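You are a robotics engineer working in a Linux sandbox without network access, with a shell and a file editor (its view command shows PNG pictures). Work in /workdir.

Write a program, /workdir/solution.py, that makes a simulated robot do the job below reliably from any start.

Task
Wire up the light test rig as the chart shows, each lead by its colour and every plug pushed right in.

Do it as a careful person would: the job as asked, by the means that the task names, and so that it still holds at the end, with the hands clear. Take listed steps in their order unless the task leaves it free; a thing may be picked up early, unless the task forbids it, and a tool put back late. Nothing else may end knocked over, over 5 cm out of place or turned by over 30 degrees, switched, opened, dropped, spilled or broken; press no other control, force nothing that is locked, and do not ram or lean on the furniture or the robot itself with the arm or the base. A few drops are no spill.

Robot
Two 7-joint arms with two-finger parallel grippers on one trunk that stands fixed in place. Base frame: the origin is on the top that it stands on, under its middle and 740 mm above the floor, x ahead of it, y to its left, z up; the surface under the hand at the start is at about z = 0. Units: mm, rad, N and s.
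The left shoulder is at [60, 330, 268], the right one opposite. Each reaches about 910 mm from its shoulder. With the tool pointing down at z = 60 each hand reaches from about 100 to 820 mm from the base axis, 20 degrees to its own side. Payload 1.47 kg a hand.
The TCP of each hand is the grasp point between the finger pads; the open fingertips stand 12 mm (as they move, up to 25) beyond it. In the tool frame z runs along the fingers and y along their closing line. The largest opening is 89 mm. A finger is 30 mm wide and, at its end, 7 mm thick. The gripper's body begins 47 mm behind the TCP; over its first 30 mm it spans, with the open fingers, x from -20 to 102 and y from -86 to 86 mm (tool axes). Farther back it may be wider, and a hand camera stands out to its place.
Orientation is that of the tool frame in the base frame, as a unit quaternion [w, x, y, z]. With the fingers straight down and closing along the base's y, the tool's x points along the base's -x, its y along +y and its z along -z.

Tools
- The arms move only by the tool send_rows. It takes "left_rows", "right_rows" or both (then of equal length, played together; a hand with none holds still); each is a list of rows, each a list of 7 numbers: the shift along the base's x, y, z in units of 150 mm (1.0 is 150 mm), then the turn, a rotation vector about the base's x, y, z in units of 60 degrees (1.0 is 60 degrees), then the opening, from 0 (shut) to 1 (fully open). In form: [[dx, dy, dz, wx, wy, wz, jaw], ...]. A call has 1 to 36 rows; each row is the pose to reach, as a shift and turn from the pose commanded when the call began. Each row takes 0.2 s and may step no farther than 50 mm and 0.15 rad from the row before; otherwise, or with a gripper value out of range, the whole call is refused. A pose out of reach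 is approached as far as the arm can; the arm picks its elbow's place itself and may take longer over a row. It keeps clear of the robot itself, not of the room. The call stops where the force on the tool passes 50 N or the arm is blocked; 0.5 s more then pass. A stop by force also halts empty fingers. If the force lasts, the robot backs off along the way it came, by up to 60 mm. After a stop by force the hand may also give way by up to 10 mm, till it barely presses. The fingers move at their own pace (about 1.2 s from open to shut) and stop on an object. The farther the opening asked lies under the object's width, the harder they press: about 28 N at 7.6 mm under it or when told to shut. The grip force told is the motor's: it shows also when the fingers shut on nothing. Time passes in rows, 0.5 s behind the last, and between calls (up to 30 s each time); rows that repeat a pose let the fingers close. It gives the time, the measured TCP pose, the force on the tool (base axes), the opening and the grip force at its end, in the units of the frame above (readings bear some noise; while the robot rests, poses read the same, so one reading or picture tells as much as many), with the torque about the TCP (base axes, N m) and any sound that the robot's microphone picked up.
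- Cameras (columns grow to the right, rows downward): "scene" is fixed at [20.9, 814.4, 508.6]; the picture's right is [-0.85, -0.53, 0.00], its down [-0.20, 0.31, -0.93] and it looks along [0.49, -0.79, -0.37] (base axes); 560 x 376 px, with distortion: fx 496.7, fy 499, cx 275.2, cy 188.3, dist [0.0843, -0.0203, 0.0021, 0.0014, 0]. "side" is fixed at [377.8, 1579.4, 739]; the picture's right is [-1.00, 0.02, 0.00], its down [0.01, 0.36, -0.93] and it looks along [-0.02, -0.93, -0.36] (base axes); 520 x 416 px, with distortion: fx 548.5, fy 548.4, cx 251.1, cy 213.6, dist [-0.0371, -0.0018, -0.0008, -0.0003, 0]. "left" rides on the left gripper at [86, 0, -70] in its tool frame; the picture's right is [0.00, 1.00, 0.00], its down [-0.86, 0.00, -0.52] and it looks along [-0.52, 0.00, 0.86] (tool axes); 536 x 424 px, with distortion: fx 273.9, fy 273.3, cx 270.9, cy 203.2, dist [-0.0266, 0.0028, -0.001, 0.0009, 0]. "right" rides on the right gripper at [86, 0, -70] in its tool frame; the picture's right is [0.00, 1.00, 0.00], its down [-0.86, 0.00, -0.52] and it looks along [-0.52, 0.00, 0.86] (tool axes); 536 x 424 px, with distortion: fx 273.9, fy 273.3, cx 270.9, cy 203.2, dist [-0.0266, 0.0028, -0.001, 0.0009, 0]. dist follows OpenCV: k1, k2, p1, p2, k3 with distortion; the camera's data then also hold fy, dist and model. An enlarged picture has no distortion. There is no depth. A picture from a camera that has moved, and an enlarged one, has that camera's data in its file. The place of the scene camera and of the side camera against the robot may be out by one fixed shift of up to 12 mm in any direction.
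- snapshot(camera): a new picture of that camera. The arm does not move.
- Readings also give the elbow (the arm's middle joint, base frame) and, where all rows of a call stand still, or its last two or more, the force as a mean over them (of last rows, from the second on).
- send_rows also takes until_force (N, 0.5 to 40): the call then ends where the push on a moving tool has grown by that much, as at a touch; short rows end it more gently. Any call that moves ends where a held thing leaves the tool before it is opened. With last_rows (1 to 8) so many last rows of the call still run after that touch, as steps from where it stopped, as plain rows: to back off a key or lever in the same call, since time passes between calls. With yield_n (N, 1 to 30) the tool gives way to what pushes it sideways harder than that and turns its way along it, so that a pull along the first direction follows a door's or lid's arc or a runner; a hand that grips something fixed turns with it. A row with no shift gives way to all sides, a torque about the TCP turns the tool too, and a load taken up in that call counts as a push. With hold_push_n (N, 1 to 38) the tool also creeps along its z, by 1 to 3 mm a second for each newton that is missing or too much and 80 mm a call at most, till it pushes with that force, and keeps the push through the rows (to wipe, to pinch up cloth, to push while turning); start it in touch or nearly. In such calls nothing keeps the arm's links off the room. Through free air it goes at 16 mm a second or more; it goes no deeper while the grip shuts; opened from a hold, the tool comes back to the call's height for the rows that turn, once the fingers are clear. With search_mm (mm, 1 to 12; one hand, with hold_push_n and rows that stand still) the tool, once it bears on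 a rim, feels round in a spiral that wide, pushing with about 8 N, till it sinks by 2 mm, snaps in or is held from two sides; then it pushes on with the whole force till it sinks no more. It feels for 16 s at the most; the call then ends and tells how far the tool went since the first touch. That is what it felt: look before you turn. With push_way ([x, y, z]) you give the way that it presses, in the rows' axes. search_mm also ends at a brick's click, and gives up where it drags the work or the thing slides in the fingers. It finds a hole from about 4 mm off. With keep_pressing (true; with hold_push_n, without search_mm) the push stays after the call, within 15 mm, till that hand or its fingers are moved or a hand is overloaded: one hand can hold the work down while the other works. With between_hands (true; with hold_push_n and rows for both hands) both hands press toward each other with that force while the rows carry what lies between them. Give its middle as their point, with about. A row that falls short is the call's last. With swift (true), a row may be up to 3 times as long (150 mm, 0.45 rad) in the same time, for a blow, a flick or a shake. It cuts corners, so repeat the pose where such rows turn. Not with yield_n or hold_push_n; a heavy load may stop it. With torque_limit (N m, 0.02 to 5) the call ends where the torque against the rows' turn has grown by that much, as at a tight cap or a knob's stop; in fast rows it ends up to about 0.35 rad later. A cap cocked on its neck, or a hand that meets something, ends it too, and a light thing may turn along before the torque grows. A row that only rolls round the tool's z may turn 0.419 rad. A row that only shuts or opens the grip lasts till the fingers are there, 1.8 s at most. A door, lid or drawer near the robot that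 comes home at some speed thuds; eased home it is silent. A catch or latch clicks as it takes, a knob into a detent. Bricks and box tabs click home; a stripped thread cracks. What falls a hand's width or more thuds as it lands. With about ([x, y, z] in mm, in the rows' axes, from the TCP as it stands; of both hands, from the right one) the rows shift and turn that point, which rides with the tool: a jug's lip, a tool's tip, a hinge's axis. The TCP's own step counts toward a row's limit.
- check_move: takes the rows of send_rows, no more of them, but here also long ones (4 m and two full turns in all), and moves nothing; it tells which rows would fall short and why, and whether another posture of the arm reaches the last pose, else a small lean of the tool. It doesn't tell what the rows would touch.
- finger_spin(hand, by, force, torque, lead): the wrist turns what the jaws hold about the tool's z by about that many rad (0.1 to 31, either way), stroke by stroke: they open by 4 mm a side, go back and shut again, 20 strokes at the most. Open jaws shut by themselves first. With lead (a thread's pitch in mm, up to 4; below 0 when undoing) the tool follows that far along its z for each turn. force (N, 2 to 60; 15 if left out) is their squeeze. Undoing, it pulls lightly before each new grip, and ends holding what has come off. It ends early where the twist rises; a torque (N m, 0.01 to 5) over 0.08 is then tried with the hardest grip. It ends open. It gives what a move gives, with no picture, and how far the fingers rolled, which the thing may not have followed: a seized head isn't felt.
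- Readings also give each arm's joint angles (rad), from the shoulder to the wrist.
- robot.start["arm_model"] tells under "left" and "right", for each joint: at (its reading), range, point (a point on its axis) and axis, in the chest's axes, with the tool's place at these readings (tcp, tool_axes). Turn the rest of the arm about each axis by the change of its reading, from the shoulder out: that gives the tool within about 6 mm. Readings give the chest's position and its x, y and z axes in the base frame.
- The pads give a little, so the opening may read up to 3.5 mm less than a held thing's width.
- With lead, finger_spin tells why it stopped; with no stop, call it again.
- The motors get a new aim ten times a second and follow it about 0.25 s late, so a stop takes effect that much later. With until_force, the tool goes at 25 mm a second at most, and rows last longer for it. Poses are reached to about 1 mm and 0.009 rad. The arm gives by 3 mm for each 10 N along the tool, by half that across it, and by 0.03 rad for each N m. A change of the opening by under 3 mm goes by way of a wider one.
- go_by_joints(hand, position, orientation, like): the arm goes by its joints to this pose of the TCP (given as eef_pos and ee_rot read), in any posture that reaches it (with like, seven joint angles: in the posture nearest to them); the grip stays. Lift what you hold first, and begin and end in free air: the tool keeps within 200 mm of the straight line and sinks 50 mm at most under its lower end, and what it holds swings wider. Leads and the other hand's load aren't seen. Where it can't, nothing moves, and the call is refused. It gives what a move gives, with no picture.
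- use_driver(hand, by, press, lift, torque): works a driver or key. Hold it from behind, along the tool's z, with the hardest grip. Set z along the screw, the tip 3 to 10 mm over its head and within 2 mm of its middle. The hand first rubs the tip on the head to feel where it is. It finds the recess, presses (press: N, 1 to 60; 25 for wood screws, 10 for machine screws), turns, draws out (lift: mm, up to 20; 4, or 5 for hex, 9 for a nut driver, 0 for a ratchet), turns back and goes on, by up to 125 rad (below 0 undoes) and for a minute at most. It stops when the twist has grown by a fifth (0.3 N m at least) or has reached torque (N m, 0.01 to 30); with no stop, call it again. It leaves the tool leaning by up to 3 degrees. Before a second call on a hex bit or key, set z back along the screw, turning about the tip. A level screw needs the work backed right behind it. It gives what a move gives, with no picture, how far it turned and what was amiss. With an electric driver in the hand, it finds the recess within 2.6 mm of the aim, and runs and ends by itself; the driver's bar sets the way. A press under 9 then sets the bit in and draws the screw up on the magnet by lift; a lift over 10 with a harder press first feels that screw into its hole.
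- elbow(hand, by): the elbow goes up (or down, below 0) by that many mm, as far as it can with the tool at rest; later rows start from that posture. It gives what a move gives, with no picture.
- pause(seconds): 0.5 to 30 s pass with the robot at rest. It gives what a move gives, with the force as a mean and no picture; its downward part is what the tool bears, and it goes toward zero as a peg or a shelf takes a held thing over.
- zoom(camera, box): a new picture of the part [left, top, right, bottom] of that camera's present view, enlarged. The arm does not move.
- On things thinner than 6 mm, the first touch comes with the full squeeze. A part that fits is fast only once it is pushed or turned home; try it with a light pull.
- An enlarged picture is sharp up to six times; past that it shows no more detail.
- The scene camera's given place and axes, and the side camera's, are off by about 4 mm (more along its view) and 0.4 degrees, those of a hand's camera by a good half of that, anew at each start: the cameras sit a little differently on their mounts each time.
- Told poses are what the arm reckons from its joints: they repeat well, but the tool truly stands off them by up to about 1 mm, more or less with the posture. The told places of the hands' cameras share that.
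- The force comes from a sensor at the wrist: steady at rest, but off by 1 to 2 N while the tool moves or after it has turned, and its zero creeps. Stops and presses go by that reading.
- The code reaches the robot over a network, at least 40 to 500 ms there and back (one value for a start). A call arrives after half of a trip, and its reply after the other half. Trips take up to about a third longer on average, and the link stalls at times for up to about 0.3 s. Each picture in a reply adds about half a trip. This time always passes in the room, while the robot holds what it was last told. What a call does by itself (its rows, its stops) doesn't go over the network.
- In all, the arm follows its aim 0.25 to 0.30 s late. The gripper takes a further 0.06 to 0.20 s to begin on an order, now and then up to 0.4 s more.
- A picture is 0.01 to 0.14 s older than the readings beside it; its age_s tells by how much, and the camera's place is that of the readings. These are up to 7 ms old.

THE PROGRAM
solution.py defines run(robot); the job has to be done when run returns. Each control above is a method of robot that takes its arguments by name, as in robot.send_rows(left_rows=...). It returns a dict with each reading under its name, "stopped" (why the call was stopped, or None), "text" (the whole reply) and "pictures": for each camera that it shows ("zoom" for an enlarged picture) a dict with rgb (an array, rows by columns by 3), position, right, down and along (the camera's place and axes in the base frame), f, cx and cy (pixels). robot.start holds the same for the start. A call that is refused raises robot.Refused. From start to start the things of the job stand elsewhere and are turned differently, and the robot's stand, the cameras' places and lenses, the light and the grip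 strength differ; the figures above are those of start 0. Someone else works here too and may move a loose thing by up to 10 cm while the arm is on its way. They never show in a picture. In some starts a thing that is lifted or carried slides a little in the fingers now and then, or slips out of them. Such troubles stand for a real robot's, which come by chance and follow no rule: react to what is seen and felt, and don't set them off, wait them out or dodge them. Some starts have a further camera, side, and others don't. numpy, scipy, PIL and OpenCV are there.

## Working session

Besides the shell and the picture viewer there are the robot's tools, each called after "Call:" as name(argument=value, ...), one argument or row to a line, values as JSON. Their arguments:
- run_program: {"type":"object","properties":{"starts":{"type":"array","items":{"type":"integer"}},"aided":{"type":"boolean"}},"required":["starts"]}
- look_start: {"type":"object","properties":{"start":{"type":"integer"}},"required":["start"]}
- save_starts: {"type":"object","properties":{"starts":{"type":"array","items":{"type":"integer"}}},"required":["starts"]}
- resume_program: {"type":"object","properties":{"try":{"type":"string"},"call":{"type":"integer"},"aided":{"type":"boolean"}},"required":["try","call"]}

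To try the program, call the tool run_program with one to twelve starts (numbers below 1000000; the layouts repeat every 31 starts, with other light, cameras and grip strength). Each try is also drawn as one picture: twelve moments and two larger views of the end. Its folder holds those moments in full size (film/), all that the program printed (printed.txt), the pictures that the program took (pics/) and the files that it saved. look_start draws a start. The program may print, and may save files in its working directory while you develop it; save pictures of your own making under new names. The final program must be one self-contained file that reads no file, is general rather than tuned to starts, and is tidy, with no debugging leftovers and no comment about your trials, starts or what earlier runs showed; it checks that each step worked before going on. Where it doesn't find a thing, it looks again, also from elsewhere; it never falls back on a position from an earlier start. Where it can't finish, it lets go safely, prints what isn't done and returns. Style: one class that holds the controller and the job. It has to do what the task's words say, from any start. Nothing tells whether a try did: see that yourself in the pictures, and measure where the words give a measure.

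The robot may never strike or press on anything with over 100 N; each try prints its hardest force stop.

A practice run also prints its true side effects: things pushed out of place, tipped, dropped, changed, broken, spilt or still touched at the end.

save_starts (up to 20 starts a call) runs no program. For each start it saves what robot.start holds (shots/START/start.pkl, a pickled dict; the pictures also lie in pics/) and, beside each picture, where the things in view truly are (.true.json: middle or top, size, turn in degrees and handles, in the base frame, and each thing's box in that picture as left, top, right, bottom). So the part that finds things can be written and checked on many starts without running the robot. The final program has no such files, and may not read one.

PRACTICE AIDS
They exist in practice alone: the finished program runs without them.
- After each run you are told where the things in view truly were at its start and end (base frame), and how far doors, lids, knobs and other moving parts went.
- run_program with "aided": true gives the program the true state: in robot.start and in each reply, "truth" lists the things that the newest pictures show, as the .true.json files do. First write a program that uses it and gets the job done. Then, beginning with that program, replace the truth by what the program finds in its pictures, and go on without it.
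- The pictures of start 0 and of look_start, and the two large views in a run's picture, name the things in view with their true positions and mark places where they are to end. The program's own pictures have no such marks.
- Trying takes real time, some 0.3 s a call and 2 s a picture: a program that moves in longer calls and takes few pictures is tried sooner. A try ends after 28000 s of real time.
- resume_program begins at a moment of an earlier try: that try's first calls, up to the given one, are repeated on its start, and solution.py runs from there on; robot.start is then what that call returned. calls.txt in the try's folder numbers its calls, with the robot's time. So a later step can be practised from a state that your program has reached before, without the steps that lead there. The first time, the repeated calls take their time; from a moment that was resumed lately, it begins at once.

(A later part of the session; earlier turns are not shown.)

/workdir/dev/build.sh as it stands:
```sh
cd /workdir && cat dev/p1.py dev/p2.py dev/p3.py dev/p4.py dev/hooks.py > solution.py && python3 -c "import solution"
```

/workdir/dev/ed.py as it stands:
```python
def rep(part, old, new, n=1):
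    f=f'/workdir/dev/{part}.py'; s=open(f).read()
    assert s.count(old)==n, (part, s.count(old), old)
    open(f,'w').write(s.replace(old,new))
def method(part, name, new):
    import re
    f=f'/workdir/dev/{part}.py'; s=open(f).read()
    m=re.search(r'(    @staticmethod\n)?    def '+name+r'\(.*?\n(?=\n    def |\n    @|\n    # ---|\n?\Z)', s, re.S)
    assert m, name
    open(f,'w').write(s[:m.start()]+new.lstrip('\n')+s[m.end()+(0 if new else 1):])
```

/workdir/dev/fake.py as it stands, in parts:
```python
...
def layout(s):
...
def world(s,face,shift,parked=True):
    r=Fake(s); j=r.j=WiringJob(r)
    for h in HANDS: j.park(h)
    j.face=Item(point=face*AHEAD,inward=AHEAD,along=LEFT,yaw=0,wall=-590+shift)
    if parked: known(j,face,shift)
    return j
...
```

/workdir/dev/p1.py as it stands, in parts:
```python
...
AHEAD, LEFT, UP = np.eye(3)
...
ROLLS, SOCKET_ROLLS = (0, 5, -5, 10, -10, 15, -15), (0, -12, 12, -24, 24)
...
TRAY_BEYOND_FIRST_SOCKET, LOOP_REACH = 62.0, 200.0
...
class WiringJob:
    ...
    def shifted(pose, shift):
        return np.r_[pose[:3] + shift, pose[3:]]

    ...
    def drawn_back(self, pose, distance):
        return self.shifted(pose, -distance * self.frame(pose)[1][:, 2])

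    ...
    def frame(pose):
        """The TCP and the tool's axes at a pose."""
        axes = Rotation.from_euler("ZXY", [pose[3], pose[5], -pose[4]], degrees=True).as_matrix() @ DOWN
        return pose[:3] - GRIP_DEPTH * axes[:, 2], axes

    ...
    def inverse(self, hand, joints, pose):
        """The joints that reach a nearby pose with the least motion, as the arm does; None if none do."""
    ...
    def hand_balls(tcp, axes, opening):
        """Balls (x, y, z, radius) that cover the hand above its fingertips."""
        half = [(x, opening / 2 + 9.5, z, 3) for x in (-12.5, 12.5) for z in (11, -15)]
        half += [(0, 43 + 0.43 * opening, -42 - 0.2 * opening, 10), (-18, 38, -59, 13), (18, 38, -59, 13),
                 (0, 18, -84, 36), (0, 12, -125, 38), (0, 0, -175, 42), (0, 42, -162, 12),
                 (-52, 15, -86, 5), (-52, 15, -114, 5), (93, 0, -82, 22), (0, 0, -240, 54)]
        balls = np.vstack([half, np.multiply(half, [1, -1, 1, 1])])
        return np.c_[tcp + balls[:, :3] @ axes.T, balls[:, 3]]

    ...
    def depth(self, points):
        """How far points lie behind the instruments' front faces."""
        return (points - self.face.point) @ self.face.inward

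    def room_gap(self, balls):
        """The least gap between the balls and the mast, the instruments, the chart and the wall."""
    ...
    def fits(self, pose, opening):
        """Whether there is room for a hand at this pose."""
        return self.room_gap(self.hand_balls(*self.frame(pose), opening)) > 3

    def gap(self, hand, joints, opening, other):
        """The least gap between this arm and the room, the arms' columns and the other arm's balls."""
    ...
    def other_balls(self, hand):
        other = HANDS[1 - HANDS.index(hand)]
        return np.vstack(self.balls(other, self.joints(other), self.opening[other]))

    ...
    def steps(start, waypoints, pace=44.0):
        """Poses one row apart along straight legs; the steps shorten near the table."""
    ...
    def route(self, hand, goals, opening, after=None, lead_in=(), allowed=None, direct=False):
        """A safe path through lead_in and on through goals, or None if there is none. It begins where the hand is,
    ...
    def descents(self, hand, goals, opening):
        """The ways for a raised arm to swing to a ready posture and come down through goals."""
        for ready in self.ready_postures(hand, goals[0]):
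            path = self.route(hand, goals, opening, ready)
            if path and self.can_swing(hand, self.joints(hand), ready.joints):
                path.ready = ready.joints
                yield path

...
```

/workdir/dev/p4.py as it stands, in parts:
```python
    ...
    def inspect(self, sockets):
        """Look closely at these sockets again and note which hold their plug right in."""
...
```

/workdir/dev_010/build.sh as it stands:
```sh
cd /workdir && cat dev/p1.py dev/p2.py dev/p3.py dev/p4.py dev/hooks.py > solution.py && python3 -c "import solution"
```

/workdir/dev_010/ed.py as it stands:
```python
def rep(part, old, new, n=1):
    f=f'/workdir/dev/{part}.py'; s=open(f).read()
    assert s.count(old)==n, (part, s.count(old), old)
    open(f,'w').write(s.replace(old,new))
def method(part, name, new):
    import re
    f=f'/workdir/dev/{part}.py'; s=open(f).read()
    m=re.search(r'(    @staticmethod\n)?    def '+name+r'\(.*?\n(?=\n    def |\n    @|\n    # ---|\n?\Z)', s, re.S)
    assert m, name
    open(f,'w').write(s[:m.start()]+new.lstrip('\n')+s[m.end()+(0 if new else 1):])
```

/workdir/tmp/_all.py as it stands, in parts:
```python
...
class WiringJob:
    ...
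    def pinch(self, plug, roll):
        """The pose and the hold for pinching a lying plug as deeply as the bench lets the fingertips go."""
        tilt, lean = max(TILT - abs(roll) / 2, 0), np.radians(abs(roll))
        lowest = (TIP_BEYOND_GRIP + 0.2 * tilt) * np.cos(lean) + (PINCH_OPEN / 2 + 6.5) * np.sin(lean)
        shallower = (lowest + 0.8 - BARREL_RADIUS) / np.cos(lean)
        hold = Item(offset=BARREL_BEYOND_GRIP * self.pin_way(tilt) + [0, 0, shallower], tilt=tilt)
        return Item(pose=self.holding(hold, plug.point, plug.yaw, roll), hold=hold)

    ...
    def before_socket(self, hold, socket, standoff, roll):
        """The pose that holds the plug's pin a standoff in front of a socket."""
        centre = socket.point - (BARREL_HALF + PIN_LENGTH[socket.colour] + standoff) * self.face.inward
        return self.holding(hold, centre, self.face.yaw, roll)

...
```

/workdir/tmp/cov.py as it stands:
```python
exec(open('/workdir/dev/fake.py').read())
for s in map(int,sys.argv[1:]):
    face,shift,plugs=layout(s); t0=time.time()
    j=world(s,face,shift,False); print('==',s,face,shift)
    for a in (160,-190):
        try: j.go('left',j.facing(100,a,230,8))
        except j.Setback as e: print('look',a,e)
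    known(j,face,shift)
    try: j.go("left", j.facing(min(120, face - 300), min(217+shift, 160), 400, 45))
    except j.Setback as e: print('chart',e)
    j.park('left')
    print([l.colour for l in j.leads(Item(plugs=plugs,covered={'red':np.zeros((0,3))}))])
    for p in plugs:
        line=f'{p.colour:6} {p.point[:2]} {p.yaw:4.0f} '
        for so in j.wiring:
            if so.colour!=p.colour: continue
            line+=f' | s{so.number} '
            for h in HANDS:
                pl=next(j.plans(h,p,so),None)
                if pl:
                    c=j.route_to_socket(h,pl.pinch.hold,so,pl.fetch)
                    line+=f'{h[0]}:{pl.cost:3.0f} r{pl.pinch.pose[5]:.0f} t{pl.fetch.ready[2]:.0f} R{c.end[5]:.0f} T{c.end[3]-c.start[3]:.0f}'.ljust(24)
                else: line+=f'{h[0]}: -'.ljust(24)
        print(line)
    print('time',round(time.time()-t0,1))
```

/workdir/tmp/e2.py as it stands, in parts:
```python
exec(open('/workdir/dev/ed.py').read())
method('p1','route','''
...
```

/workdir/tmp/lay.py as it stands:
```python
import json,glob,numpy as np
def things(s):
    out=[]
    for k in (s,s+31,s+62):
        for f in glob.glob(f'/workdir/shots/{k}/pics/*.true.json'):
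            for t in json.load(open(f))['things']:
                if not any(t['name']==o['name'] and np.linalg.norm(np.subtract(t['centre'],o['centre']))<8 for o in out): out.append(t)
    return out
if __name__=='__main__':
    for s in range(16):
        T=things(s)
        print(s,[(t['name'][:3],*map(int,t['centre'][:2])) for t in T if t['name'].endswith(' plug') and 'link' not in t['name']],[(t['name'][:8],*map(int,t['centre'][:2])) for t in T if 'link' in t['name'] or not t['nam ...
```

```bash
cd /workdir && sed -i 's/pl.pinch.hold/j.pinch(p,pl.fetch.end[5]).hold/; s/pl.pinch.pose/pl.fetch.end/' tmp/cov.py && python3 tmp/cov.py 0 1 5 6 12 13 14 | sed 's/  */ /g'
```

```text
== 0 455 0
['red', 'blue', 'yellow', 'black']
red [ 225. -178.] 93 | s1 l: 23 r0 t0 R0 T-93 r: - | s3 l: 20 r0 t0 R0 T-93 r: - 
red [ 265. -176.] 93 | s1 l: 22 r0 t0 R0 T-93 r: - | s3 l: 20 r0 t0 R0 T-93 r: - 
yellow [315. -22.] -80 | s4 l: - r: 18 r0 t0 R0 T80 | s6 l: - r: 18 r0 t0 R0 T80 
yellow [354. -15.] -80 | s4 l: - r: 18 r0 t0 R0 T80 | s6 l: - r: 18 r0 t0 R0 T80 
blue [ 363. -148.] 87 | s8 l: 19 r0 t0 R0 T-87 r: - | s9 l: 19 r0 t0 R0 T-87 r: 20 r0 t1 R0 T-87 
blue [ 403. -150.] 87 | s8 l: - r: - | s9 l: - r: - 
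black [229. -51.] -68 | s5 l: - r: 18 r0 t0 R0 T68 | s10 l: - r: 18 r0 t0 R0 T68 
black [266. -36.] -68 | s5 l: - r: 17 r0 t0 R0 T68 | s10 l: - r: 19 r0 t0 R0 T68 
time 7.1
== 1 455 0
['red', 'blue', 'black', 'yellow']
red [ 210. -102.] 70 | s1 l: 20 r0 t0 R0 T-70 r: - | s3 l: 18 r0 t0 R0 T-70 r: - 
red [ 248. -116.] 70 | s1 l: 22 r0 t0 R0 T-70 r: - | s3 l: 18 r0 t0 R0 T-70 r: - 
yellow [359. 126.] -115 | s4 l: - r: 23 r0 t0 R0 T115 | s6 l: - r: 23 r0 t0 R0 T115 
yellow [395. 109.] -115 | s4 l: - r: 45 r10 t0 R0 T115 | s6 l: - r: - 
blue [345. -99.] 55 | s8 l: 15 r0 t0 R0 T-55 r: - | s9 l: 15 r0 t0 R0 T-55 r: - 
blue [ 378. -122.] 55 | s8 l: 15 r0 t0 R0 T-55 r: - | s9 l: 15 r0 t0 R0 T-55 r: - 
black [306. 42.] -72 | s5 l: - r: 18 r0 t0 R0 T72 | s10 l: - r: - 
black [344. 54.] -72 | s5 l: - r: 18 r0 t0 R0 T72 | s10 l: - r: - 
time 5.7
== 5 355 50
['red', 'blue', 'yellow', 'black']
red [137. -53.] 110 | s1 l: 25 r0 t0 R0 T-110 r: - | s3 l: 22 r0 t0 R0 T-110 r: - 
red [175. -39.] 110 | s1 l: 25 r0 t0 R0 T-110 r: - | s3 l: 22 r0 t0 R0 T-110 r: - 
yellow [263. 89.] -90 | s4 l: - r: 20 r0 t0 R0 T90 | s6 l: - r: 20 r0 t0 R0 T90 
yellow [303. 89.] -90 | s4 l: - r: 52 r15 t0 R0 T90 | s6 l: - r: - 
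blue [255. -14.] 117 | s8 l: 23 r0 t0 R0 T-117 r: - | s9 l: 24 r0 t0 R0 T-117 r: 29 r0 t1 R0 T-117 
blue [291. 4.] 117 | s8 l: - r: - | s9 l: 45 r-10 t0 R0 T-117 r: - 
black [124. 139.] -114 | s5 l: - r: 24 r0 t0 R0 T114 | s10 l: - r: - 
black [160. 123.] -114 | s5 l: - r: 23 r0 t0 R0 T114 | s10 l: - r: - 
time 7.4
== 6 455 -100
['red', 'blue', 'black', 'yellow']
red [ 248. -277.] 89 | s1 l: 22 r0 t0 R0 T-89 r: - | s3 l: 21 r0 t0 R0 T-89 r: - 
red [ 288. -278.] 89 | s1 l: 21 r0 t0 R0 T-89 r: - | s3 l: 21 r0 t0 R0 T-89 r: - 
yellow [349. -67.] -74 | s4 l: - r: 18 r0 t0 R0 T74 | s6 l: - r: 18 r0 t0 R0 T74 
yellow [387. -56.] -74 | s4 l: - r: 21 r0 t0 R0 T74 | s6 l: - r: 21 r0 t0 R0 T74 
blue [ 355. -213.] 97 | s8 l: 21 r0 t0 R0 T-97 r: 21 r0 t1 R0 T-97 | s9 l: - r: 22 r0 t0 R0 T-97 
blue [ 395. -208.] 97 | s8 l: - r: - | s9 l: - r: - 
black [ 227. -106.] -94 | s5 l: - r: 20 r0 t0 R0 T94 | s10 l: - r: 20 r0 t0 R0 T94 
black [ 266. -109.] -94 | s5 l: - r: 20 r0 t0 R0 T94 | s10 l: - r: 24 r0 t0 R0 T94 
time 5.7
== 12 455 0
['red', 'blue', 'black', 'yellow']
red [302. -7.] 93 | s1 l: 20 r0 t0 R0 T-93 r: - | s3 l: 20 r0 t0 R0 T-93 r: - 
red [342. -5.] 93 | s1 l: 20 r0 t-1 R0 T-93 r: - | s3 l: 20 r0 t0 R0 T-93 r: - 
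yellow [388. 102.] -53 | s4 l: - r: 15 r0 t0 R0 T53 | s6 l: - r: 15 r0 t0 R0 T53 
yellow [420. 126.] -53 | s4 l: - r: - | s6 l: - r: - 
blue [ 400. -123.] 97 | s8 l: - r: - | s9 l: - r: - 
blue [ 440. -118.] 97 | s8 l: - r: - | s9 l: - r: - 
black [182. 117.] -106 | s5 l: - r: 22 r0 t0 R0 T106 | s10 l: - r: 22 r0 t0 R0 T106 
black [220. 106.] -106 | s5 l: - r: 22 r0 t0 R0 T106 | s10 l: - r: 22 r0 t0 R0 T106 
time 3.7
== 13 405 -50
['red', 'blue', 'yellow', 'black']
red [ 195. -235.] 125 | s1 l: 24 r0 t0 R0 T-125 r: - | s3 l: 24 r0 t0 R0 T-125 r: - 
red [ 228. -212.] 125 | s1 l: 24 r0 t0 R0 T-125 r: - | s3 l: 24 r0 t0 R0 T-125 r: - 
yellow [295. -57.] -86 | s4 l: - r: 19 r0 t0 R0 T86 | s6 l: - r: 19 r0 t0 R0 T86 
yellow [335. -54.] -86 | s4 l: - r: 24 r0 t0 R0 T86 | s6 l: - r: 24 r0 t0 R0 T86 
blue [ 328. -192.] 122 | s8 l: 38 r-5 t-1 R0 T-122 r: 39 r-5 t1 R0 T-122 | s9 l: - r: 38 r-5 t1 R0 T-122 
blue [ 362. -171.] 122 | s8 l: - r: - | s9 l: - r: - 
black [ 227. -137.] -89 | s5 l: - r: 20 r0 t0 R0 T89 | s10 l: - r: 20 r0 t0 R0 T89 
black [ 267. -136.] -89 | s5 l: - r: 20 r0 t0 R0 T89 | s10 l: - r: 20 r0 t0 R0 T89 
time 6.5
== 14 455 100
['red', 'blue', 'yellow', 'black']
red [168. 44.] 55 | s1 l: 26 r0 t0 R0 T-55 r: - | s3 l: 24 r0 t0 R0 T-55 r: 24 r0 t0 R0 T-55 
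red [201. 21.] 55 | s1 l: 19 r0 t0 R0 T-55 r: - | s3 l: 17 r0 t0 R0 T-55 r: 27 r-5 t0 R0 T-55 
yellow [360. 131.] -87 | s4 l: - r: 19 r0 t0 R0 T87 | s6 l: - r: 19 r0 t0 R0 T87 
yellow [400. 133.] -87 | s4 l: - r: 44 r10 t0 R0 T87 | s6 l: - r: - 
blue [397. -37.] 111 | s8 l: - r: - | s9 l: 46 r-10 t0 R0 T-111 r: - 
blue [434. -23.] 111 | s8 l: - r: - | s9 l: - r: - 
black [247. 188.] -108 | s5 l: - r: 22 r0 t0 R0 T108 | s10 l: - r: 24 r0 t1 R0 T108 
black [283. 176.] -108 | s5 l: - r: 22 r0 t0 R0 T108 | s10 l: - r: 22 r0 t0 R0 T108 
time 4.2
```

```bash
cd /workdir && cat > tmp/t12.py <<'EOF'
exec(open('/workdir/dev/fake.py').read())
face,shift,plugs=layout(1); j=world(1,face,shift)
p=plugs[6]; so=j.wiring[-1]; h='right'; pin=j.pinch(p,0)
f=next(j.descents(h,[j.drawn_back(pin.pose,100),pin.pose],25)); print(f.joints,f.end)
for roll in SOCKET_ROLLS:
    near,home=(j.before_socket(pin.hold,so,d,roll) for d in (6,-14))
    above=j.shifted(near,32*UP-8*AHEAD); aside=j.shifted(above,47*LEFT)
    print('roll',roll,j.fits(home,25),j.room_gap(j.hand_balls(*j.frame(home),25)))
    r=j.route(h,[aside],14,f,[j.drawn_back(f.end,55)]); print(r and r.joints)
    if r:
        q=r.joints
        for ps in j.steps(r.end,[above,near,home]):
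            q=j.inverse(h,q,ps); print('   ',ps,q, q is not None and j.gap(h,q,25,j.other_balls(h)))
            if q is None: break
EOF
python3 tmp/t12.py
```

```text
[ 1.04  0.33 -0.02  2.25 -0.12  0.63 -0.75] [303.87  48.73   7.6  -72.47   6.     0.  ]
roll 0 True 6.519685323632245
[ 0.78 -0.31 -0.75  2.75 -0.42  0.56 -2.76]
    [ 405.94 -326.5    74.6    -0.      6.      0.  ] [ 0.74 -0.33 -0.79  2.75 -0.44  0.56 -2.81] 35.392036320679836
    [ 405.94 -350.     74.6     0.      6.      0.  ] [ 0.71 -0.34 -0.84  2.75 -0.46  0.57 -2.87] 35.42127304435462
    [ 410.29 -350.     57.2     0.      6.      0.  ] [ 0.76 -0.25 -0.89  2.75 -0.4   0.48 -2.91] 30.187307253219615
    [ 413.94 -350.     42.6     0.      6.      0.  ] [ 0.83 -0.17 -0.95  2.75 -0.32  0.41 -2.97] 23.48510617746375
    [ 433.94 -350.     42.6     0.      6.      0.  ] None False
roll -12 False 1.4287840501700675
[ 0.67 -0.23 -0.51  2.7  -0.58  0.65 -2.52]
    [ 405.94 -326.38   74.58   -0.      6.    -12.  ] [ 0.64 -0.25 -0.55  2.72 -0.61  0.64 -2.56] 35.413763916253856
    [ 405.94 -349.88   74.58    0.      6.    -12.  ] [ 0.6  -0.27 -0.59  2.73 -0.64  0.63 -2.61] 35.4363351661932
    [ 410.29 -349.88   57.19    0.      6.    -12.  ] [ 0.6  -0.18 -0.61  2.73 -0.64  0.55 -2.61] 29.675225465687227
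    [ 413.94 -349.88   42.58    0.      6.    -12.  ] [ 0.61 -0.11 -0.62  2.72 -0.63  0.48 -2.61] 19.952837999256047
    [ 433.94 -349.88   42.58    0.      6.    -12.  ] [ 0.64 -0.04 -0.63  2.66 -0.54  0.46 -2.67] 1.432539733208655
roll 12 False 1.4287840501700675
[ 0.96 -0.44 -1.08  2.76 -0.33  0.54 -2.95]
    [ 405.94 -326.62   74.58   -0.      6.     12.  ] [ 0.92 -0.46 -1.12  2.75 -0.35  0.56 -3.  ] 30.021265618677774
    [ 405.94 -350.12   74.58    0.      6.     12.  ] [ 0.9  -0.47 -1.16  2.73 -0.37  0.59 -3.05] 27.102487169942606
    [ 410.29 -350.12   57.19    0.      6.     12.  ] None False
roll -24 False -1.63319267215752
[ 0.66 -0.14 -0.36  2.64 -0.7   0.79 -2.31]
    [ 405.94 -326.26   74.55   -0.      6.    -24.  ] [ 0.63 -0.16 -0.39  2.67 -0.75  0.77 -2.34] 35.50261520123712
    [ 405.94 -349.76   74.55    0.      6.    -24.  ] [ 0.59 -0.18 -0.43  2.69 -0.79  0.75 -2.38] 34.521756899071136
    [ 410.29 -349.76   57.15    0.      6.    -24.  ] [ 0.58 -0.11 -0.44  2.68 -0.81  0.68 -2.35] 24.281818936764168
    [ 413.94 -349.76   42.55    0.      6.    -24.  ] [ 0.58 -0.04 -0.45  2.67 -0.83  0.62 -2.32] 18.89261582754085
    [ 433.94 -349.76   42.55    0.      6.    -24.  ] [ 0.58  0.02 -0.45  2.61 -0.79  0.61 -2.36] -1.5866486668394941
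roll 24 False -1.63319267215752
None
```

```bash
cd /workdir && python3 - <<'EOF'
exec(open('/workdir/dev/ed.py').read())
rep('p1','(-18, 38, -59, 13), (18, 38, -59, 13)','(-12, 38, -59, 13), (12, 38, -59, 13)')
EOF
python3 tmp/cov.py 1 5 | sed 's/  */ /g' | grep -e black -e == ; sh dev/build.sh
```

```text
== 1 455 0
['red', 'blue', 'black', 'yellow']
black [306. 42.] -72 | s5 l: 38 r0 t-1 R-24 T72 r: 18 r0 t0 R0 T72 | s10 l: - r: 24 r0 t0 R-12 T72 
black [344. 54.] -72 | s5 l: 35 r0 t-1 R-24 T72 r: 18 r0 t0 R0 T72 | s10 l: - r: 24 r0 t0 R-12 T72 
== 5 355 50
['red', 'blue', 'yellow', 'black']
black [124. 139.] -114 | s5 l: - r: 24 r0 t0 R0 T114 | s10 l: - r: 36 r0 t0 R-24 T114 
black [160. 123.] -114 | s5 l: - r: 23 r0 t0 R0 T114 | s10 l: - r: 36 r0 t0 R-24 T114 
```

Call:
run_program(
  starts=[0,1,5,8,12,14],
  aided=true,
)

```text
start 0: the program crashed; ended at 38 s after 33 calls; force stops 0; side effects: none; picture: runs/012_start0/film.png
truly, at the start (base frame, mm): red lead middle [250.0, -282.0, 3.0]; red plug middle [225.0, -178.0, 7.0], turned 2.0 degrees; red plug middle [265.0, -176.0, 7.0], turned 3.0 degrees; yellow lead middle [316.0, 85.0, 3.0]; yellow plug middle [315.0, -22.0, 7.0], turned 10.0 degrees; yellow plug middle [354.0, -15.0, 7.0], turned -160.0 degrees; blue lead middle [378.0, -256.0, 3.0]; blue plug middle [363.0, -148.0, 7.0], turned 179.0 degrees; blue plug middle [403.0, -150.0, 7.0], turned -3.0 degrees; black lead middle [188.0, 113.0, 2.0]; black plug middle [229.0, -51.0, 7.0], turned 21.0 degrees; black plug middle [266.0, -36.0, 7.0], turned 21.0 degrees
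truly, at the end (base frame, mm): red lead middle [250.0, -282.0, 3.0]; red plug middle [225.0, -178.0, 7.0], turned 2.0 degrees; red plug middle [265.0, -176.0, 7.0], turned 3.0 degrees; yellow lead middle [316.0, 85.0, 3.0]; yellow plug middle [315.0, -22.0, 7.0], turned 10.0 degrees; yellow plug middle [354.0, -15.0, 7.0], turned -160.0 degrees; blue lead middle [378.0, -256.0, 3.0]; blue plug middle [363.0, -148.0, 7.0], turned 179.0 degrees; blue plug middle [403.0, -150.0, 7.0], turned -3.0 degrees; black lead middle [188.0, 113.0, 2.0]; black plug middle [229.0, -51.0, 7.0], turned 21.0 degrees; black plug middle [266.0, -36.0, 7.0], turned 21.0 degrees
Traceback (most recent call last):
  File "solution.py", line 1200, in run
    spy = Spy(robot); spy.job = DevJob(spy); spy.job.work()
                                             ~~~~~~~~~~~~^^
  File "solution.py", line 1128, in work
    if self.step():
       ~~~~~~~~~^^
  File "solution.py", line 1197, in step
    return super().step()
           ~~~~~~~~~~~~^^
  File "solution.py", line 1109, in step
    bench = self.survey_bench(0.45 * (self.idle % 3))
  File "solution.py", line 663, in survey_bench
    halves.append(self.find_leads(view, corner, size))
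                  ~~~~~~~~~~~~~~~^^^^^^^^^^^^^^^^^^^^
  File "solution.py", line 641, in find_leads
    shares, usable = self.likeness(self.balanced(self.flatten(view, ground))), self.on_open_bench(ground)
                                                                               ~~~~~~~~~~~~~~~~~~^^^^^^^^
  File "solution.py", line 616, in on_open_bench
    return ((self.depth(points) < -3) & (along < TRAY_BEYOND_FIRST_SOCKET) & (beyond < WALL_BEYOND_LAST_SOCKET - 10)
                                                                                       ^^^^^^^^^^^^^^^^^^^^^^^
NameError: name 'WALL_BEYOND_LAST_SOCKET' is not defined. Did you mean: 'TRAY_BEYOND_FIRST_SOCKET'?

start 1: the program crashed; ended at 37 s after 33 calls; force stops 0; side effects: none; picture: runs/012_start1/film.png
truly, at the start (base frame, mm): red lead middle [191.0, -207.0, 3.0]; red plug middle [210.0, -102.0, 7.0], turned -22.0 degrees; red plug middle [248.0, -116.0, 7.0], turned -21.0 degrees; yellow lead middle [413.0, 216.0, 3.0]; yellow plug middle [359.0, 126.0, 7.0], turned -25.0 degrees; yellow plug middle [395.0, 109.0, 7.0], turned -24.0 degrees; blue lead middle [301.0, -199.0, 3.0]; blue plug middle [345.0, -99.0, 7.0], turned 147.0 degrees; blue plug middle [378.0, -122.0, 7.0], turned -35.0 degrees; black lead middle [275.0, 208.0, 2.0]; black plug middle [306.0, 42.0, 7.0], turned 17.0 degrees; black plug middle [344.0, 54.0, 7.0], turned 17.0 degrees; cartridge fuse middle [373.0, 454.0, 19.0], turned -90.0 degrees; cartridge fuse middle [328.0, 454.0, 19.0], turned -90.0 degrees; red link plug middle [275.0, 458.0, 26.0], turned -90.0 degrees; red link plug middle [225.0, 458.0, 26.0], turned -90.0 degrees
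truly, at the end (base frame, mm): red lead middle [191.0, -207.0, 3.0]; red plug middle [210.0, -102.0, 7.0], turned -22.0 degrees; red plug middle [248.0, -116.0, 7.0], turned -21.0 degrees; yellow lead middle [413.0, 216.0, 3.0]; yellow plug middle [359.0, 126.0, 7.0], turned -25.0 degrees; yellow plug middle [395.0, 109.0, 7.0], turned -24.0 degrees; blue lead middle [301.0, -199.0, 3.0]; blue plug middle [345.0, -99.0, 7.0], turned 147.0 degrees; blue plug middle [378.0, -122.0, 7.0], turned -35.0 degrees; black lead middle [275.0, 208.0, 2.0]; black plug middle [306.0, 42.0, 7.0], turned 17.0 degrees; black plug middle [344.0, 54.0, 7.0], turned 17.0 degrees
Traceback (most recent call last):
  File "solution.py", line 1200, in run
    spy = Spy(robot); spy.job = DevJob(spy); spy.job.work()
                                             ~~~~~~~~~~~~^^
  File "solution.py", line 1128, in work
    if self.step():
       ~~~~~~~~~^^
  File "solution.py", line 1197, in step
    return super().step()
           ~~~~~~~~~~~~^^
  File "solution.py", line 1109, in step
    bench = self.survey_bench(0.45 * (self.idle % 3))
  File "solution.py", line 663, in survey_bench
    halves.append(self.find_leads(view, corner, size))
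                  ~~~~~~~~~~~~~~~^^^^^^^^^^^^^^^^^^^^
  File "solution.py", line 641, in find_leads
    shares, usable = self.likeness(self.balanced(self.flatten(view, ground))), self.on_open_bench(ground)
                                                                               ~~~~~~~~~~~~~~~~~~^^^^^^^^
  File "solution.py", line 616, in on_open_bench
    return ((self.depth(points) < -3) & (along < TRAY_BEYOND_FIRST_SOCKET) & (beyond < WALL_BEYOND_LAST_SOCKET - 10)
                                                                                       ^^^^^^^^^^^^^^^^^^^^^^^
NameError: name 'WALL_BEYOND_LAST_SOCKET' is not defined. Did you mean: 'TRAY_BEYOND_FIRST_SOCKET'?

start 5: the program crashed; ended at 37 s after 32 calls; force stops 0; side effects: none; picture: runs/012_start5/film.png
truly, at the start (base frame, mm): red lead middle [193.0, -145.0, 3.0]; red plug middle [137.0, -53.0, 7.0], turned 20.0 degrees; red plug middle [175.0, -39.0, 7.0], turned 21.0 degrees; yellow lead middle [282.0, 194.0, 3.0]; yellow plug middle [263.0, 89.0, 7.0], turned 0.0 degrees; yellow plug middle [303.0, 89.0, 7.0], turned -170.0 degrees; blue lead middle [307.0, -106.0, 3.0]; blue plug middle [255.0, -14.0, 7.0], turned -153.0 degrees; blue plug middle [291.0, 4.0, 7.0], turned 27.0 degrees; black lead middle [211.0, 283.0, 2.0]; black plug middle [124.0, 139.0, 7.0], turned -25.0 degrees; black plug middle [160.0, 123.0, 7.0], turned -25.0 degrees
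truly, at the end (base frame, mm): red lead middle [193.0, -145.0, 3.0]; red plug middle [137.0, -53.0, 7.0], turned 20.0 degrees; red plug middle [175.0, -39.0, 7.0], turned 21.0 degrees; yellow lead middle [282.0, 194.0, 3.0]; yellow plug middle [263.0, 89.0, 7.0], turned 0.0 degrees; yellow plug middle [303.0, 89.0, 7.0], turned -170.0 degrees; blue lead middle [307.0, -106.0, 3.0]; blue plug middle [255.0, -14.0, 7.0], turned -153.0 degrees; blue plug middle [291.0, 4.0, 7.0], turned 27.0 degrees; black lead middle [211.0, 283.0, 2.0]; black plug middle [124.0, 139.0, 7.0], turned -25.0 degrees; black plug middle [160.0, 123.0, 7.0], turned -25.0 degrees
Traceback (most recent call last):
  File "solution.py", line 1200, in run
    spy = Spy(robot); spy.job = DevJob(spy); spy.job.work()
                                             ~~~~~~~~~~~~^^
  File "solution.py", line 1128, in work
    if self.step():
       ~~~~~~~~~^^
  File "solution.py", line 1197, in step
    return super().step()
           ~~~~~~~~~~~~^^
  File "solution.py", line 1109, in step
    bench = self.survey_bench(0.45 * (self.idle % 3))
  File "solution.py", line 663, in survey_bench
    halves.append(self.find_leads(view, corner, size))
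                  ~~~~~~~~~~~~~~~^^^^^^^^^^^^^^^^^^^^
  File "solution.py", line 641, in find_leads
    shares, usable = self.likeness(self.balanced(self.flatten(view, ground))), self.on_open_bench(ground)
                                                                               ~~~~~~~~~~~~~~~~~~^^^^^^^^
  File "solution.py", line 616, in on_open_bench
    return ((self.depth(points) < -3) & (along < TRAY_BEYOND_FIRST_SOCKET) & (beyond < WALL_BEYOND_LAST_SOCKET - 10)
                                                                                       ^^^^^^^^^^^^^^^^^^^^^^^
NameError: name 'WALL_BEYOND_LAST_SOCKET' is not defined. Did you mean: 'TRAY_BEYOND_FIRST_SOCKET'?

start 8: the program crashed; ended at 36 s after 33 calls; force stops 0; side effects: none; picture: runs/012_start8/film.png
truly, at the start (base frame, mm): red lead middle [118.0, -173.0, 3.0]; red plug middle [85.0, -71.0, 7.0], turned 6.0 degrees; red plug middle [125.0, -66.0, 7.0], turned 7.0 degrees; yellow lead middle [349.0, 230.0, 3.0]; yellow plug middle [305.0, 133.0, 7.0], turned -14.0 degrees; yellow plug middle [344.0, 123.0, 7.0], turned 176.0 degrees; blue lead middle [289.0, -258.0, 3.0]; blue plug middle [268.0, -151.0, 7.0], turned -178.0 degrees; blue plug middle [308.0, -151.0, 7.0], turned 0.0 degrees; black lead middle [220.0, 159.0, 2.0]; black plug middle [187.0, 11.0, 7.0], turned -33.0 degrees; black plug middle [221.0, -10.0, 7.0], turned -33.0 degrees; cartridge fuse middle [323.0, 404.0, 19.0], turned -90.0 degrees; cartridge fuse middle [278.0, 404.0, 19.0], turned -90.0 degrees; red link plug middle [225.0, 408.0, 26.0], turned -90.0 degrees
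truly, at the end (base frame, mm): red lead middle [118.0, -173.0, 3.0]; red plug middle [85.0, -71.0, 7.0], turned 6.0 degrees; red plug middle [125.0, -66.0, 7.0], turned 7.0 degrees; yellow lead middle [349.0, 230.0, 3.0]; yellow plug middle [305.0, 133.0, 7.0], turned -14.0 degrees; yellow plug middle [344.0, 123.0, 7.0], turned 176.0 degrees; blue lead middle [289.0, -258.0, 3.0]; blue plug middle [268.0, -151.0, 7.0], turned -178.0 degrees; blue plug middle [308.0, -151.0, 7.0], turned 0.0 degrees; black lead middle [220.0, 159.0, 2.0]; black plug middle [187.0, 11.0, 7.0], turned -33.0 degrees; black plug middle [221.0, -10.0, 7.0], turned -33.0 degrees
Traceback (most recent call last):
  File "solution.py", line 1200, in run
    spy = Spy(robot); spy.job = DevJob(spy); spy.job.work()
                                             ~~~~~~~~~~~~^^
  File "solution.py", line 1128, in work
    if self.step():
       ~~~~~~~~~^^
  File "solution.py", line 1197, in step
    return super().step()
           ~~~~~~~~~~~~^^
  File "solution.py", line 1109, in step
    bench = self.survey_bench(0.45 * (self.idle % 3))
  File "solution.py", line 663, in survey_bench
    halves.append(self.find_leads(view, corner, size))
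                  ~~~~~~~~~~~~~~~^^^^^^^^^^^^^^^^^^^^
  File "solution.py", line 641, in find_leads
    shares, usable = self.likeness(self.balanced(self.flatten(view, ground))), self.on_open_bench(ground)
                                                                               ~~~~~~~~~~~~~~~~~~^^^^^^^^
  File "solution.py", line 616, in on_open_bench
    return ((self.depth(points) < -3) & (along < TRAY_BEYOND_FIRST_SOCKET) & (beyond < WALL_BEYOND_LAST_SOCKET - 10)
                                                                                       ^^^^^^^^^^^^^^^^^^^^^^^
NameError: name 'WALL_BEYOND_LAST_SOCKET' is not defined. Did you mean: 'TRAY_BEYOND_FIRST_SOCKET'?

start 12: the program crashed; ended at 44 s after 32 calls; force stops 0; side effects: none; picture: runs/012_start12/film.png
truly, at the start (base frame, mm): red lead middle [327.0, -111.0, 3.0]; red plug middle [302.0, -7.0, 7.0], turned 2.0 degrees; red plug middle [342.0, -5.0, 7.0], turned 3.0 degrees; yellow lead middle [341.0, 198.0, 3.0]; yellow plug middle [388.0, 102.0, 7.0], turned 37.0 degrees; yellow plug middle [420.0, 126.0, 7.0], turned -133.0 degrees; blue lead middle [421.0, -227.0, 3.0]; blue plug middle [400.0, -123.0, 7.0], turned -172.0 degrees; blue plug middle [440.0, -118.0, 7.0], turned 8.0 degrees; black lead middle [247.0, 273.0, 2.0]; black plug middle [182.0, 117.0, 7.0], turned -16.0 degrees; black plug middle [220.0, 106.0, 7.0], turned -16.0 degrees; cartridge fuse middle [373.0, 454.0, 19.0], turned -90.0 degrees; cartridge fuse middle [328.0, 454.0, 19.0], turned -90.0 degrees; red link plug middle [275.0, 458.0, 26.0], turned -90.0 degrees
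truly, at the end (base frame, mm): red lead middle [327.0, -111.0, 3.0]; red plug middle [302.0, -7.0, 7.0], turned 2.0 degrees; red plug middle [342.0, -5.0, 7.0], turned 3.0 degrees; yellow lead middle [341.0, 198.0, 3.0]; yellow plug middle [388.0, 102.0, 7.0], turned 37.0 degrees; yellow plug middle [420.0, 126.0, 7.0], turned -133.0 degrees; blue lead middle [421.0, -227.0, 3.0]; blue plug middle [400.0, -123.0, 7.0], turned -172.0 degrees; blue plug middle [440.0, -118.0, 7.0], turned 8.0 degrees; black lead middle [247.0, 273.0, 2.0]; black plug middle [182.0, 117.0, 7.0], turned -16.0 degrees; black plug middle [220.0, 106.0, 7.0], turned -16.0 degrees
Traceback (most recent call last):
  File "solution.py", line 1200, in run
    spy = Spy(robot); spy.job = DevJob(spy); spy.job.work()
                                             ~~~~~~~~~~~~^^
  File "solution.py", line 1128, in work
    if self.step():
       ~~~~~~~~~^^
  File "solution.py", line 1197, in step
    return super().step()
           ~~~~~~~~~~~~^^
  File "solution.py", line 1109, in step
    bench = self.survey_bench(0.45 * (self.idle % 3))
  File "solution.py", line 663, in survey_bench
    halves.append(self.find_leads(view, corner, size))
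                  ~~~~~~~~~~~~~~~^^^^^^^^^^^^^^^^^^^^
  File "solution.py", line 641, in find_leads
    shares, usable = self.likeness(self.balanced(self.flatten(view, ground))), self.on_open_bench(ground)
                                                                               ~~~~~~~~~~~~~~~~~~^^^^^^^^
  File "solution.py", line 616, in on_open_bench
    return ((self.depth(points) < -3) & (along < TRAY_BEYOND_FIRST_SOCKET) & (beyond < WALL_BEYOND_LAST_SOCKET - 10)
                                                                                       ^^^^^^^^^^^^^^^^^^^^^^^
NameError: name 'WALL_BEYOND_LAST_SOCKET' is not defined. Did you mean: 'TRAY_BEYOND_FIRST_SOCKET'?

start 14: the program crashed; ended at 36 s after 34 calls; force stops 0; side effects: none; picture: runs/012_start14/film.png
truly, at the start (base frame, mm): red lead middle [126.0, -55.0, 3.0]; red plug middle [168.0, 44.0, 7.0], turned -35.0 degrees; red plug middle [201.0, 21.0, 7.0], turned -34.0 degrees; yellow lead middle [367.0, 236.0, 3.0]; yellow plug middle [360.0, 131.0, 7.0], turned 6.0 degrees; yellow plug middle [400.0, 133.0, 7.0], turned -179.0 degrees; blue lead middle [422.0, -135.0, 3.0]; blue plug middle [397.0, -37.0, 7.0], turned -159.0 degrees; blue plug middle [434.0, -23.0, 7.0], turned 21.0 degrees; black lead middle [340.0, 331.0, 3.0]; black plug middle [247.0, 188.0, 7.0], turned -27.0 degrees; black plug middle [283.0, 176.0, 7.0], turned 162.0 degrees; cartridge fuse middle [373.0, 554.0, 19.0], turned -90.0 degrees; cartridge fuse middle [328.0, 554.0, 19.0], turned -90.0 degrees; red link plug middle [275.0, 558.0, 26.0], turned -90.0 degrees; red link plug middle [225.0, 558.0, 26.0], turned -90.0 degrees
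truly, at the end (base frame, mm): red lead middle [126.0, -55.0, 3.0]; red plug middle [168.0, 44.0, 7.0], turned -35.0 degrees; red plug middle [201.0, 21.0, 7.0], turned -34.0 degrees; yellow lead middle [367.0, 236.0, 3.0]; yellow plug middle [360.0, 131.0, 7.0], turned 6.0 degrees; yellow plug middle [400.0, 133.0, 7.0], turned -179.0 degrees; blue lead middle [422.0, -135.0, 3.0]; blue plug middle [397.0, -37.0, 7.0], turned -159.0 degrees; blue plug middle [434.0, -23.0, 7.0], turned 21.0 degrees; black lead middle [340.0, 331.0, 3.0]; black plug middle [247.0, 188.0, 7.0], turned -27.0 degrees; black plug middle [283.0, 176.0, 7.0], turned 162.0 degrees
Traceback (most recent call last):
  File "solution.py", line 1200, in run
    spy = Spy(robot); spy.job = DevJob(spy); spy.job.work()
                                             ~~~~~~~~~~~~^^
  File "solution.py", line 1128, in work
    if self.step():
       ~~~~~~~~~^^
  File "solution.py", line 1197, in step
    return super().step()
           ~~~~~~~~~~~~^^
  File "solution.py", line 1109, in step
    bench = self.survey_bench(0.45 * (self.idle % 3))
  File "solution.py", line 663, in survey_bench
    halves.append(self.find_leads(view, corner, size))
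                  ~~~~~~~~~~~~~~~^^^^^^^^^^^^^^^^^^^^
  File "solution.py", line 641, in find_leads
    shares, usable = self.likeness(self.balanced(self.flatten(view, ground))), self.on_open_bench(ground)
                                                                               ~~~~~~~~~~~~~~~~~~^^^^^^^^
  File "solution.py", line 616, in on_open_bench
    return ((self.depth(points) < -3) & (along < TRAY_BEYOND_FIRST_SOCKET) & (beyond < WALL_BEYOND_LAST_SOCKET - 10)
                                                                                       ^^^^^^^^^^^^^^^^^^^^^^^
NameError: name 'WALL_BEYOND_LAST_SOCKET' is not defined. Did you mean: 'TRAY_BEYOND_FIRST_SOCKET'?
```

```bash
cd /workdir && cat > dev/lint.py <<'EOF'
import sys,re,dis,builtins,types,ast
src=open(sys.argv[1]).read(); code=compile(src,'s','exec'); g={}; exec(code,g)
def walk(c):
    for i in dis.get_instructions(c):
        if i.opname=='LOAD_GLOBAL' and i.argval not in g and not hasattr(builtins,i.argval): print('undefined',i.argval,'in',c.co_name)
    for k in c.co_consts:
        if isinstance(k,types.CodeType): walk(k)
walk(code)
main=src.split('import json as _json')[0]; tree=ast.parse(main); C=g['WiringJob']
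attrs=[n for n in ast.walk(tree) if isinstance(n,ast.Attribute) and isinstance(n.value,ast.Name) and n.value.id=='self']
stored={n.attr for n in attrs if isinstance(n.ctx,ast.Store)}; used={n.attr for n in attrs if isinstance(n.ctx,ast.Load)}
for a in used-stored-set(dir(C)): print('no attribute',a)
for a in set(vars(C))|stored:
    if a not in used and not a.startswith('__') and a!='work': print('unused',a)
for n in g:
    if n.isupper() and len(re.findall(r'\b'+n+r'\b',main))==1: print('unused constant',n)
import inspect
for n in ast.walk(tree):
    if isinstance(n,ast.Call) and n.func in attrs and inspect.isfunction(getattr(C,n.func.attr,None)) and not any(isinstance(a,ast.Starred) for a in n.args):
        k=0 if isinstance(vars(C)[n.func.attr],staticmethod) else 1
        try: inspect.signature(getattr(C,n.func.attr)).bind(*[0]*(k+len(n.args)),**{w.arg:0 for w in n.keywords if w.arg})
        except TypeError as e: print('line',n.lineno,n.func.attr,e)
EOF
echo 'cd /workdir && cat dev/p1.py dev/p2.py dev/p3.py dev/p4.py dev/hooks.py > solution.py && python3 dev/lint.py solution.py' > dev/build.sh
python3 - <<'EOF'
exec(open('/workdir/dev/ed.py').read())
method('p3','on_open_bench','''
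    def on_open_bench(self, points):
        """Whether points lie on the part of the bench that the leads may use."""
        along, (x, y) = points @ self.face.along, np.moveaxis(points, -1, 0)[:2]
        tray = self.sockets[0].point @ self.face.along + TRAY_BEYOND_FIRST_SOCKET
        return ((self.depth(points) < -3) & (along < tray) & (along > self.face.wall)
                & (np.hypot(x - 10, y) > 85) & (np.hypot(x - 55, abs(y) - 330) > 75))
''')
EOF
sh dev/build.sh; for s in 0 1 5 8 12 14; do echo == $s; grep '\* lens' runs/012_start$s/log.txt | sed 's/ *\* lens//' | paste - - - - ; grep -e '\* face' -e '\* sock' -e '\* chart' -e SETB runs/012_start$s/log.txt | sed 's/ 42.0//g'; done; cd runs; python3 ../tmp/mont.py ../tmp/m1.png 4 0.8 012_start0/f0*calib*.jpg
```

```text
== 0
 left 1.00 [-1.5 -0.07 -1.4] 0.79	 left 0.70 [-1.4 -0.3 -2.8] 0.78	 left 0.35 [-1.5 -0.10 -3.1] 0.77	 left 0.00 [-1.0 0.09 -3.0] 0.75
 right 1.00 [0.8 -0.7 -0.3] 0.79	 right 0.70 [0.8 -0.4 -1.3] 0.79	 right 0.35 [0.5 -0.09 -2.1] 0.76	 right 0.00 [1.2 -0.12 -1.9] 0.74
   * face [454.0 2.0 0.00] 0.25 -582.66
   * sockets ([454.5 307.6] 0.85) ([454.4 247.9] 0.87) ([454.1 158.7] 0.92) ([453.6 99.2] 0.91) ([453.5 39.4] 0.64) ([453.9 -62.7] 0.86) ([453.4 -121.9] 0.87) ([453.3 -181.6] 0.76) ([452.7 -290.7] 0.66) ([452.6 -350.1] 0.60) 10
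   * chart (red None red yellow black yellow None blue blue black)
== 1
 left 1.00 [-2.2 0.7 -0.17] 0.79	 left 0.70 [-2.8 0.4 -1.3] 0.78	 left 0.35 [-3.0 -0.19 -0.7] 0.78	 left 0.00 [-2.3 0.7 -1.7] 0.75
 right 1.00 [-0.3 -1.2 1.1] 0.80	 right 0.70 [-0.14 -1.1 0.6] 0.80	 right 0.35 [-0.3 -0.9 -0.03] 0.78	 right 0.00 [-0.19 -0.9 -0.4] 0.74
   * face [452.0 2.0 0.00] 0.25 -582.41
   * sockets ([452.1 310.3] 0.85) ([452.0 250.2] 0.90) ([452.0 160.7] 0.94) ([451.9 101.1] 0.92) ([452.2 41.5] 0.69) ([451.9 -60.0] 0.88) ([451.8 -120.0] 0.87) ([451.7 -179.3] 0.79) ([451.8 -288.5] 0.67) ([452.1 -348.0] 0.66) 10
   * chart (red None red yellow black yellow None blue blue black)
== 5
 left 1.00 [-3.3 1.8 3.3] 0.75	 left 0.70 [-3.6 1.8 3.4] 0.74	 left 0.35 [-3.4 1.4 2.6] 0.75	 left 0.00 [-3.3 1.7 2.8] 0.70
 right 1.00 [-0.19 -0.5 -3.1] 0.77	 right 0.70 [-0.7 -0.08 -4.3] 0.74	 right 0.35 [-0.15 -0.6 -3.7] 0.76	 right 0.00 [-0.03 -0.6 -4.3] 0.74
   * face [352.0 0.00 0.00] 0.00 -528.00
   * sockets ([355.4 359.7] 0.88) ([355.0 299.4] 0.91) ([354.6 208.9] 0.94) ([354.3 149.1] 0.93) ([353.9 89.1] 0.77) ([353.5 -11.6] 0.90) ([355.0 -70.4] 0.92) ([354.6 -130.5] 0.82) ([353.9 -240.7] 0.80) ([353.9 -300.8] 0.78) 10
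   * chart (red None red yellow black yellow None blue blue black)
== 8
 left 1.00 [-0.8 0.8 -0.7] 0.80	 left 0.70 [-0.9 1.0 -0.4] 0.80	 left 0.35 [-0.04 1.0 -0.01] 0.79	 left 0.00 [-0.00 1.3 0.5] 0.78
 right 1.00 [3.5 -1.1 -1.3] 0.77	 right 0.70 [3.7 -1.1 -1.4] 0.77	 right 0.35 [2.9 -1.1 -0.19] 0.79	 right 0.00 [3.4 -0.9 -0.6] 0.73
   * face [405.0 0.00 0.00] 0.00 -632.00
   * sockets ([405.0 258.6] 0.83) ([405.0 198.6] 0.84) ([405.0 108.6] 0.89) ([404.6 48.8] 0.86) ([404.6 -11.6] 0.57) ([405.4 -111.7] 0.86) ([405.4 -171.3] 0.87) ([405.0 -231.3] 0.79) ([405.0 -341.8] 0.58) ([405.0 -402.3] 0.59) 10
   * chart (red None red yellow black yellow None blue blue black)
== 12
 left 1.00 [0.8 0.3 -1.0] 0.80	 left 0.70 [1.0 0.4 -0.7] 0.80	 left 0.35 [1.2 0.6 -0.7] 0.79	 left 0.00 [1.3 0.9 -0.6] 0.78
 right 1.00 [1.4 -2.0 -2.4] 0.78	 right 0.70 [1.6 -1.5 -3.2] 0.77	 right 0.35 [1.5 -1.4 -2.3] 0.76	 right 0.00 [1.9 -1.7 -2.0] 0.71
   * face [455.0 2.0 0.00] 0.25 -582.66
   * sockets ([454.4 308.2] 0.89) ([454.7 248.5] 0.90) ([454.7 158.7] 0.92) ([454.9 98.6] 0.91) ([453.7 37.8] 0.74) ([453.8 -61.8] 0.89) ([454.1 -121.4] 0.90) ([454.3 -181.4] 0.83) ([454.4 -291.9] 0.77) ([454.3 -352.0] 0.70) 10
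   * chart (red None red yellow black yellow None blue blue black)
== 14
 left 1.00 [1.7 0.6 1.2] 0.79	 left 0.70 [1.8 0.7 0.9] 0.79	 left 0.35 [1.8 0.3 1.8] 0.78	 left 0.00 [2.5 0.5 1.6] 0.75
 right 1.00 [-1.7 0.6 4.7] 0.74	 right 0.70 [-2.0 0.8 4.6] 0.74	 right 0.35 [-2.0 0.9 5.0] 0.73	 right 0.00 [-1.6 1.0 5.5] 0.68
   * face [453.0 0.00 0.00] 0.00 -486.00
   * sockets ([454.5 408.5] 0.75) ([454.1 348.7] 0.79) ([454.1 259.2] 0.88) ([453.8 199.3] 0.89) ([453.4 139.1] 0.73) ([453.0 39.6] 0.86) ([452.6 -20.0] 0.83) ([453.0 -81.1] 0.78) ([452.6 -191.1] 0.71) ([452.6 -251.0] 0.74) 10
   * chart (red None red yellow black yellow None blue blue black)
```

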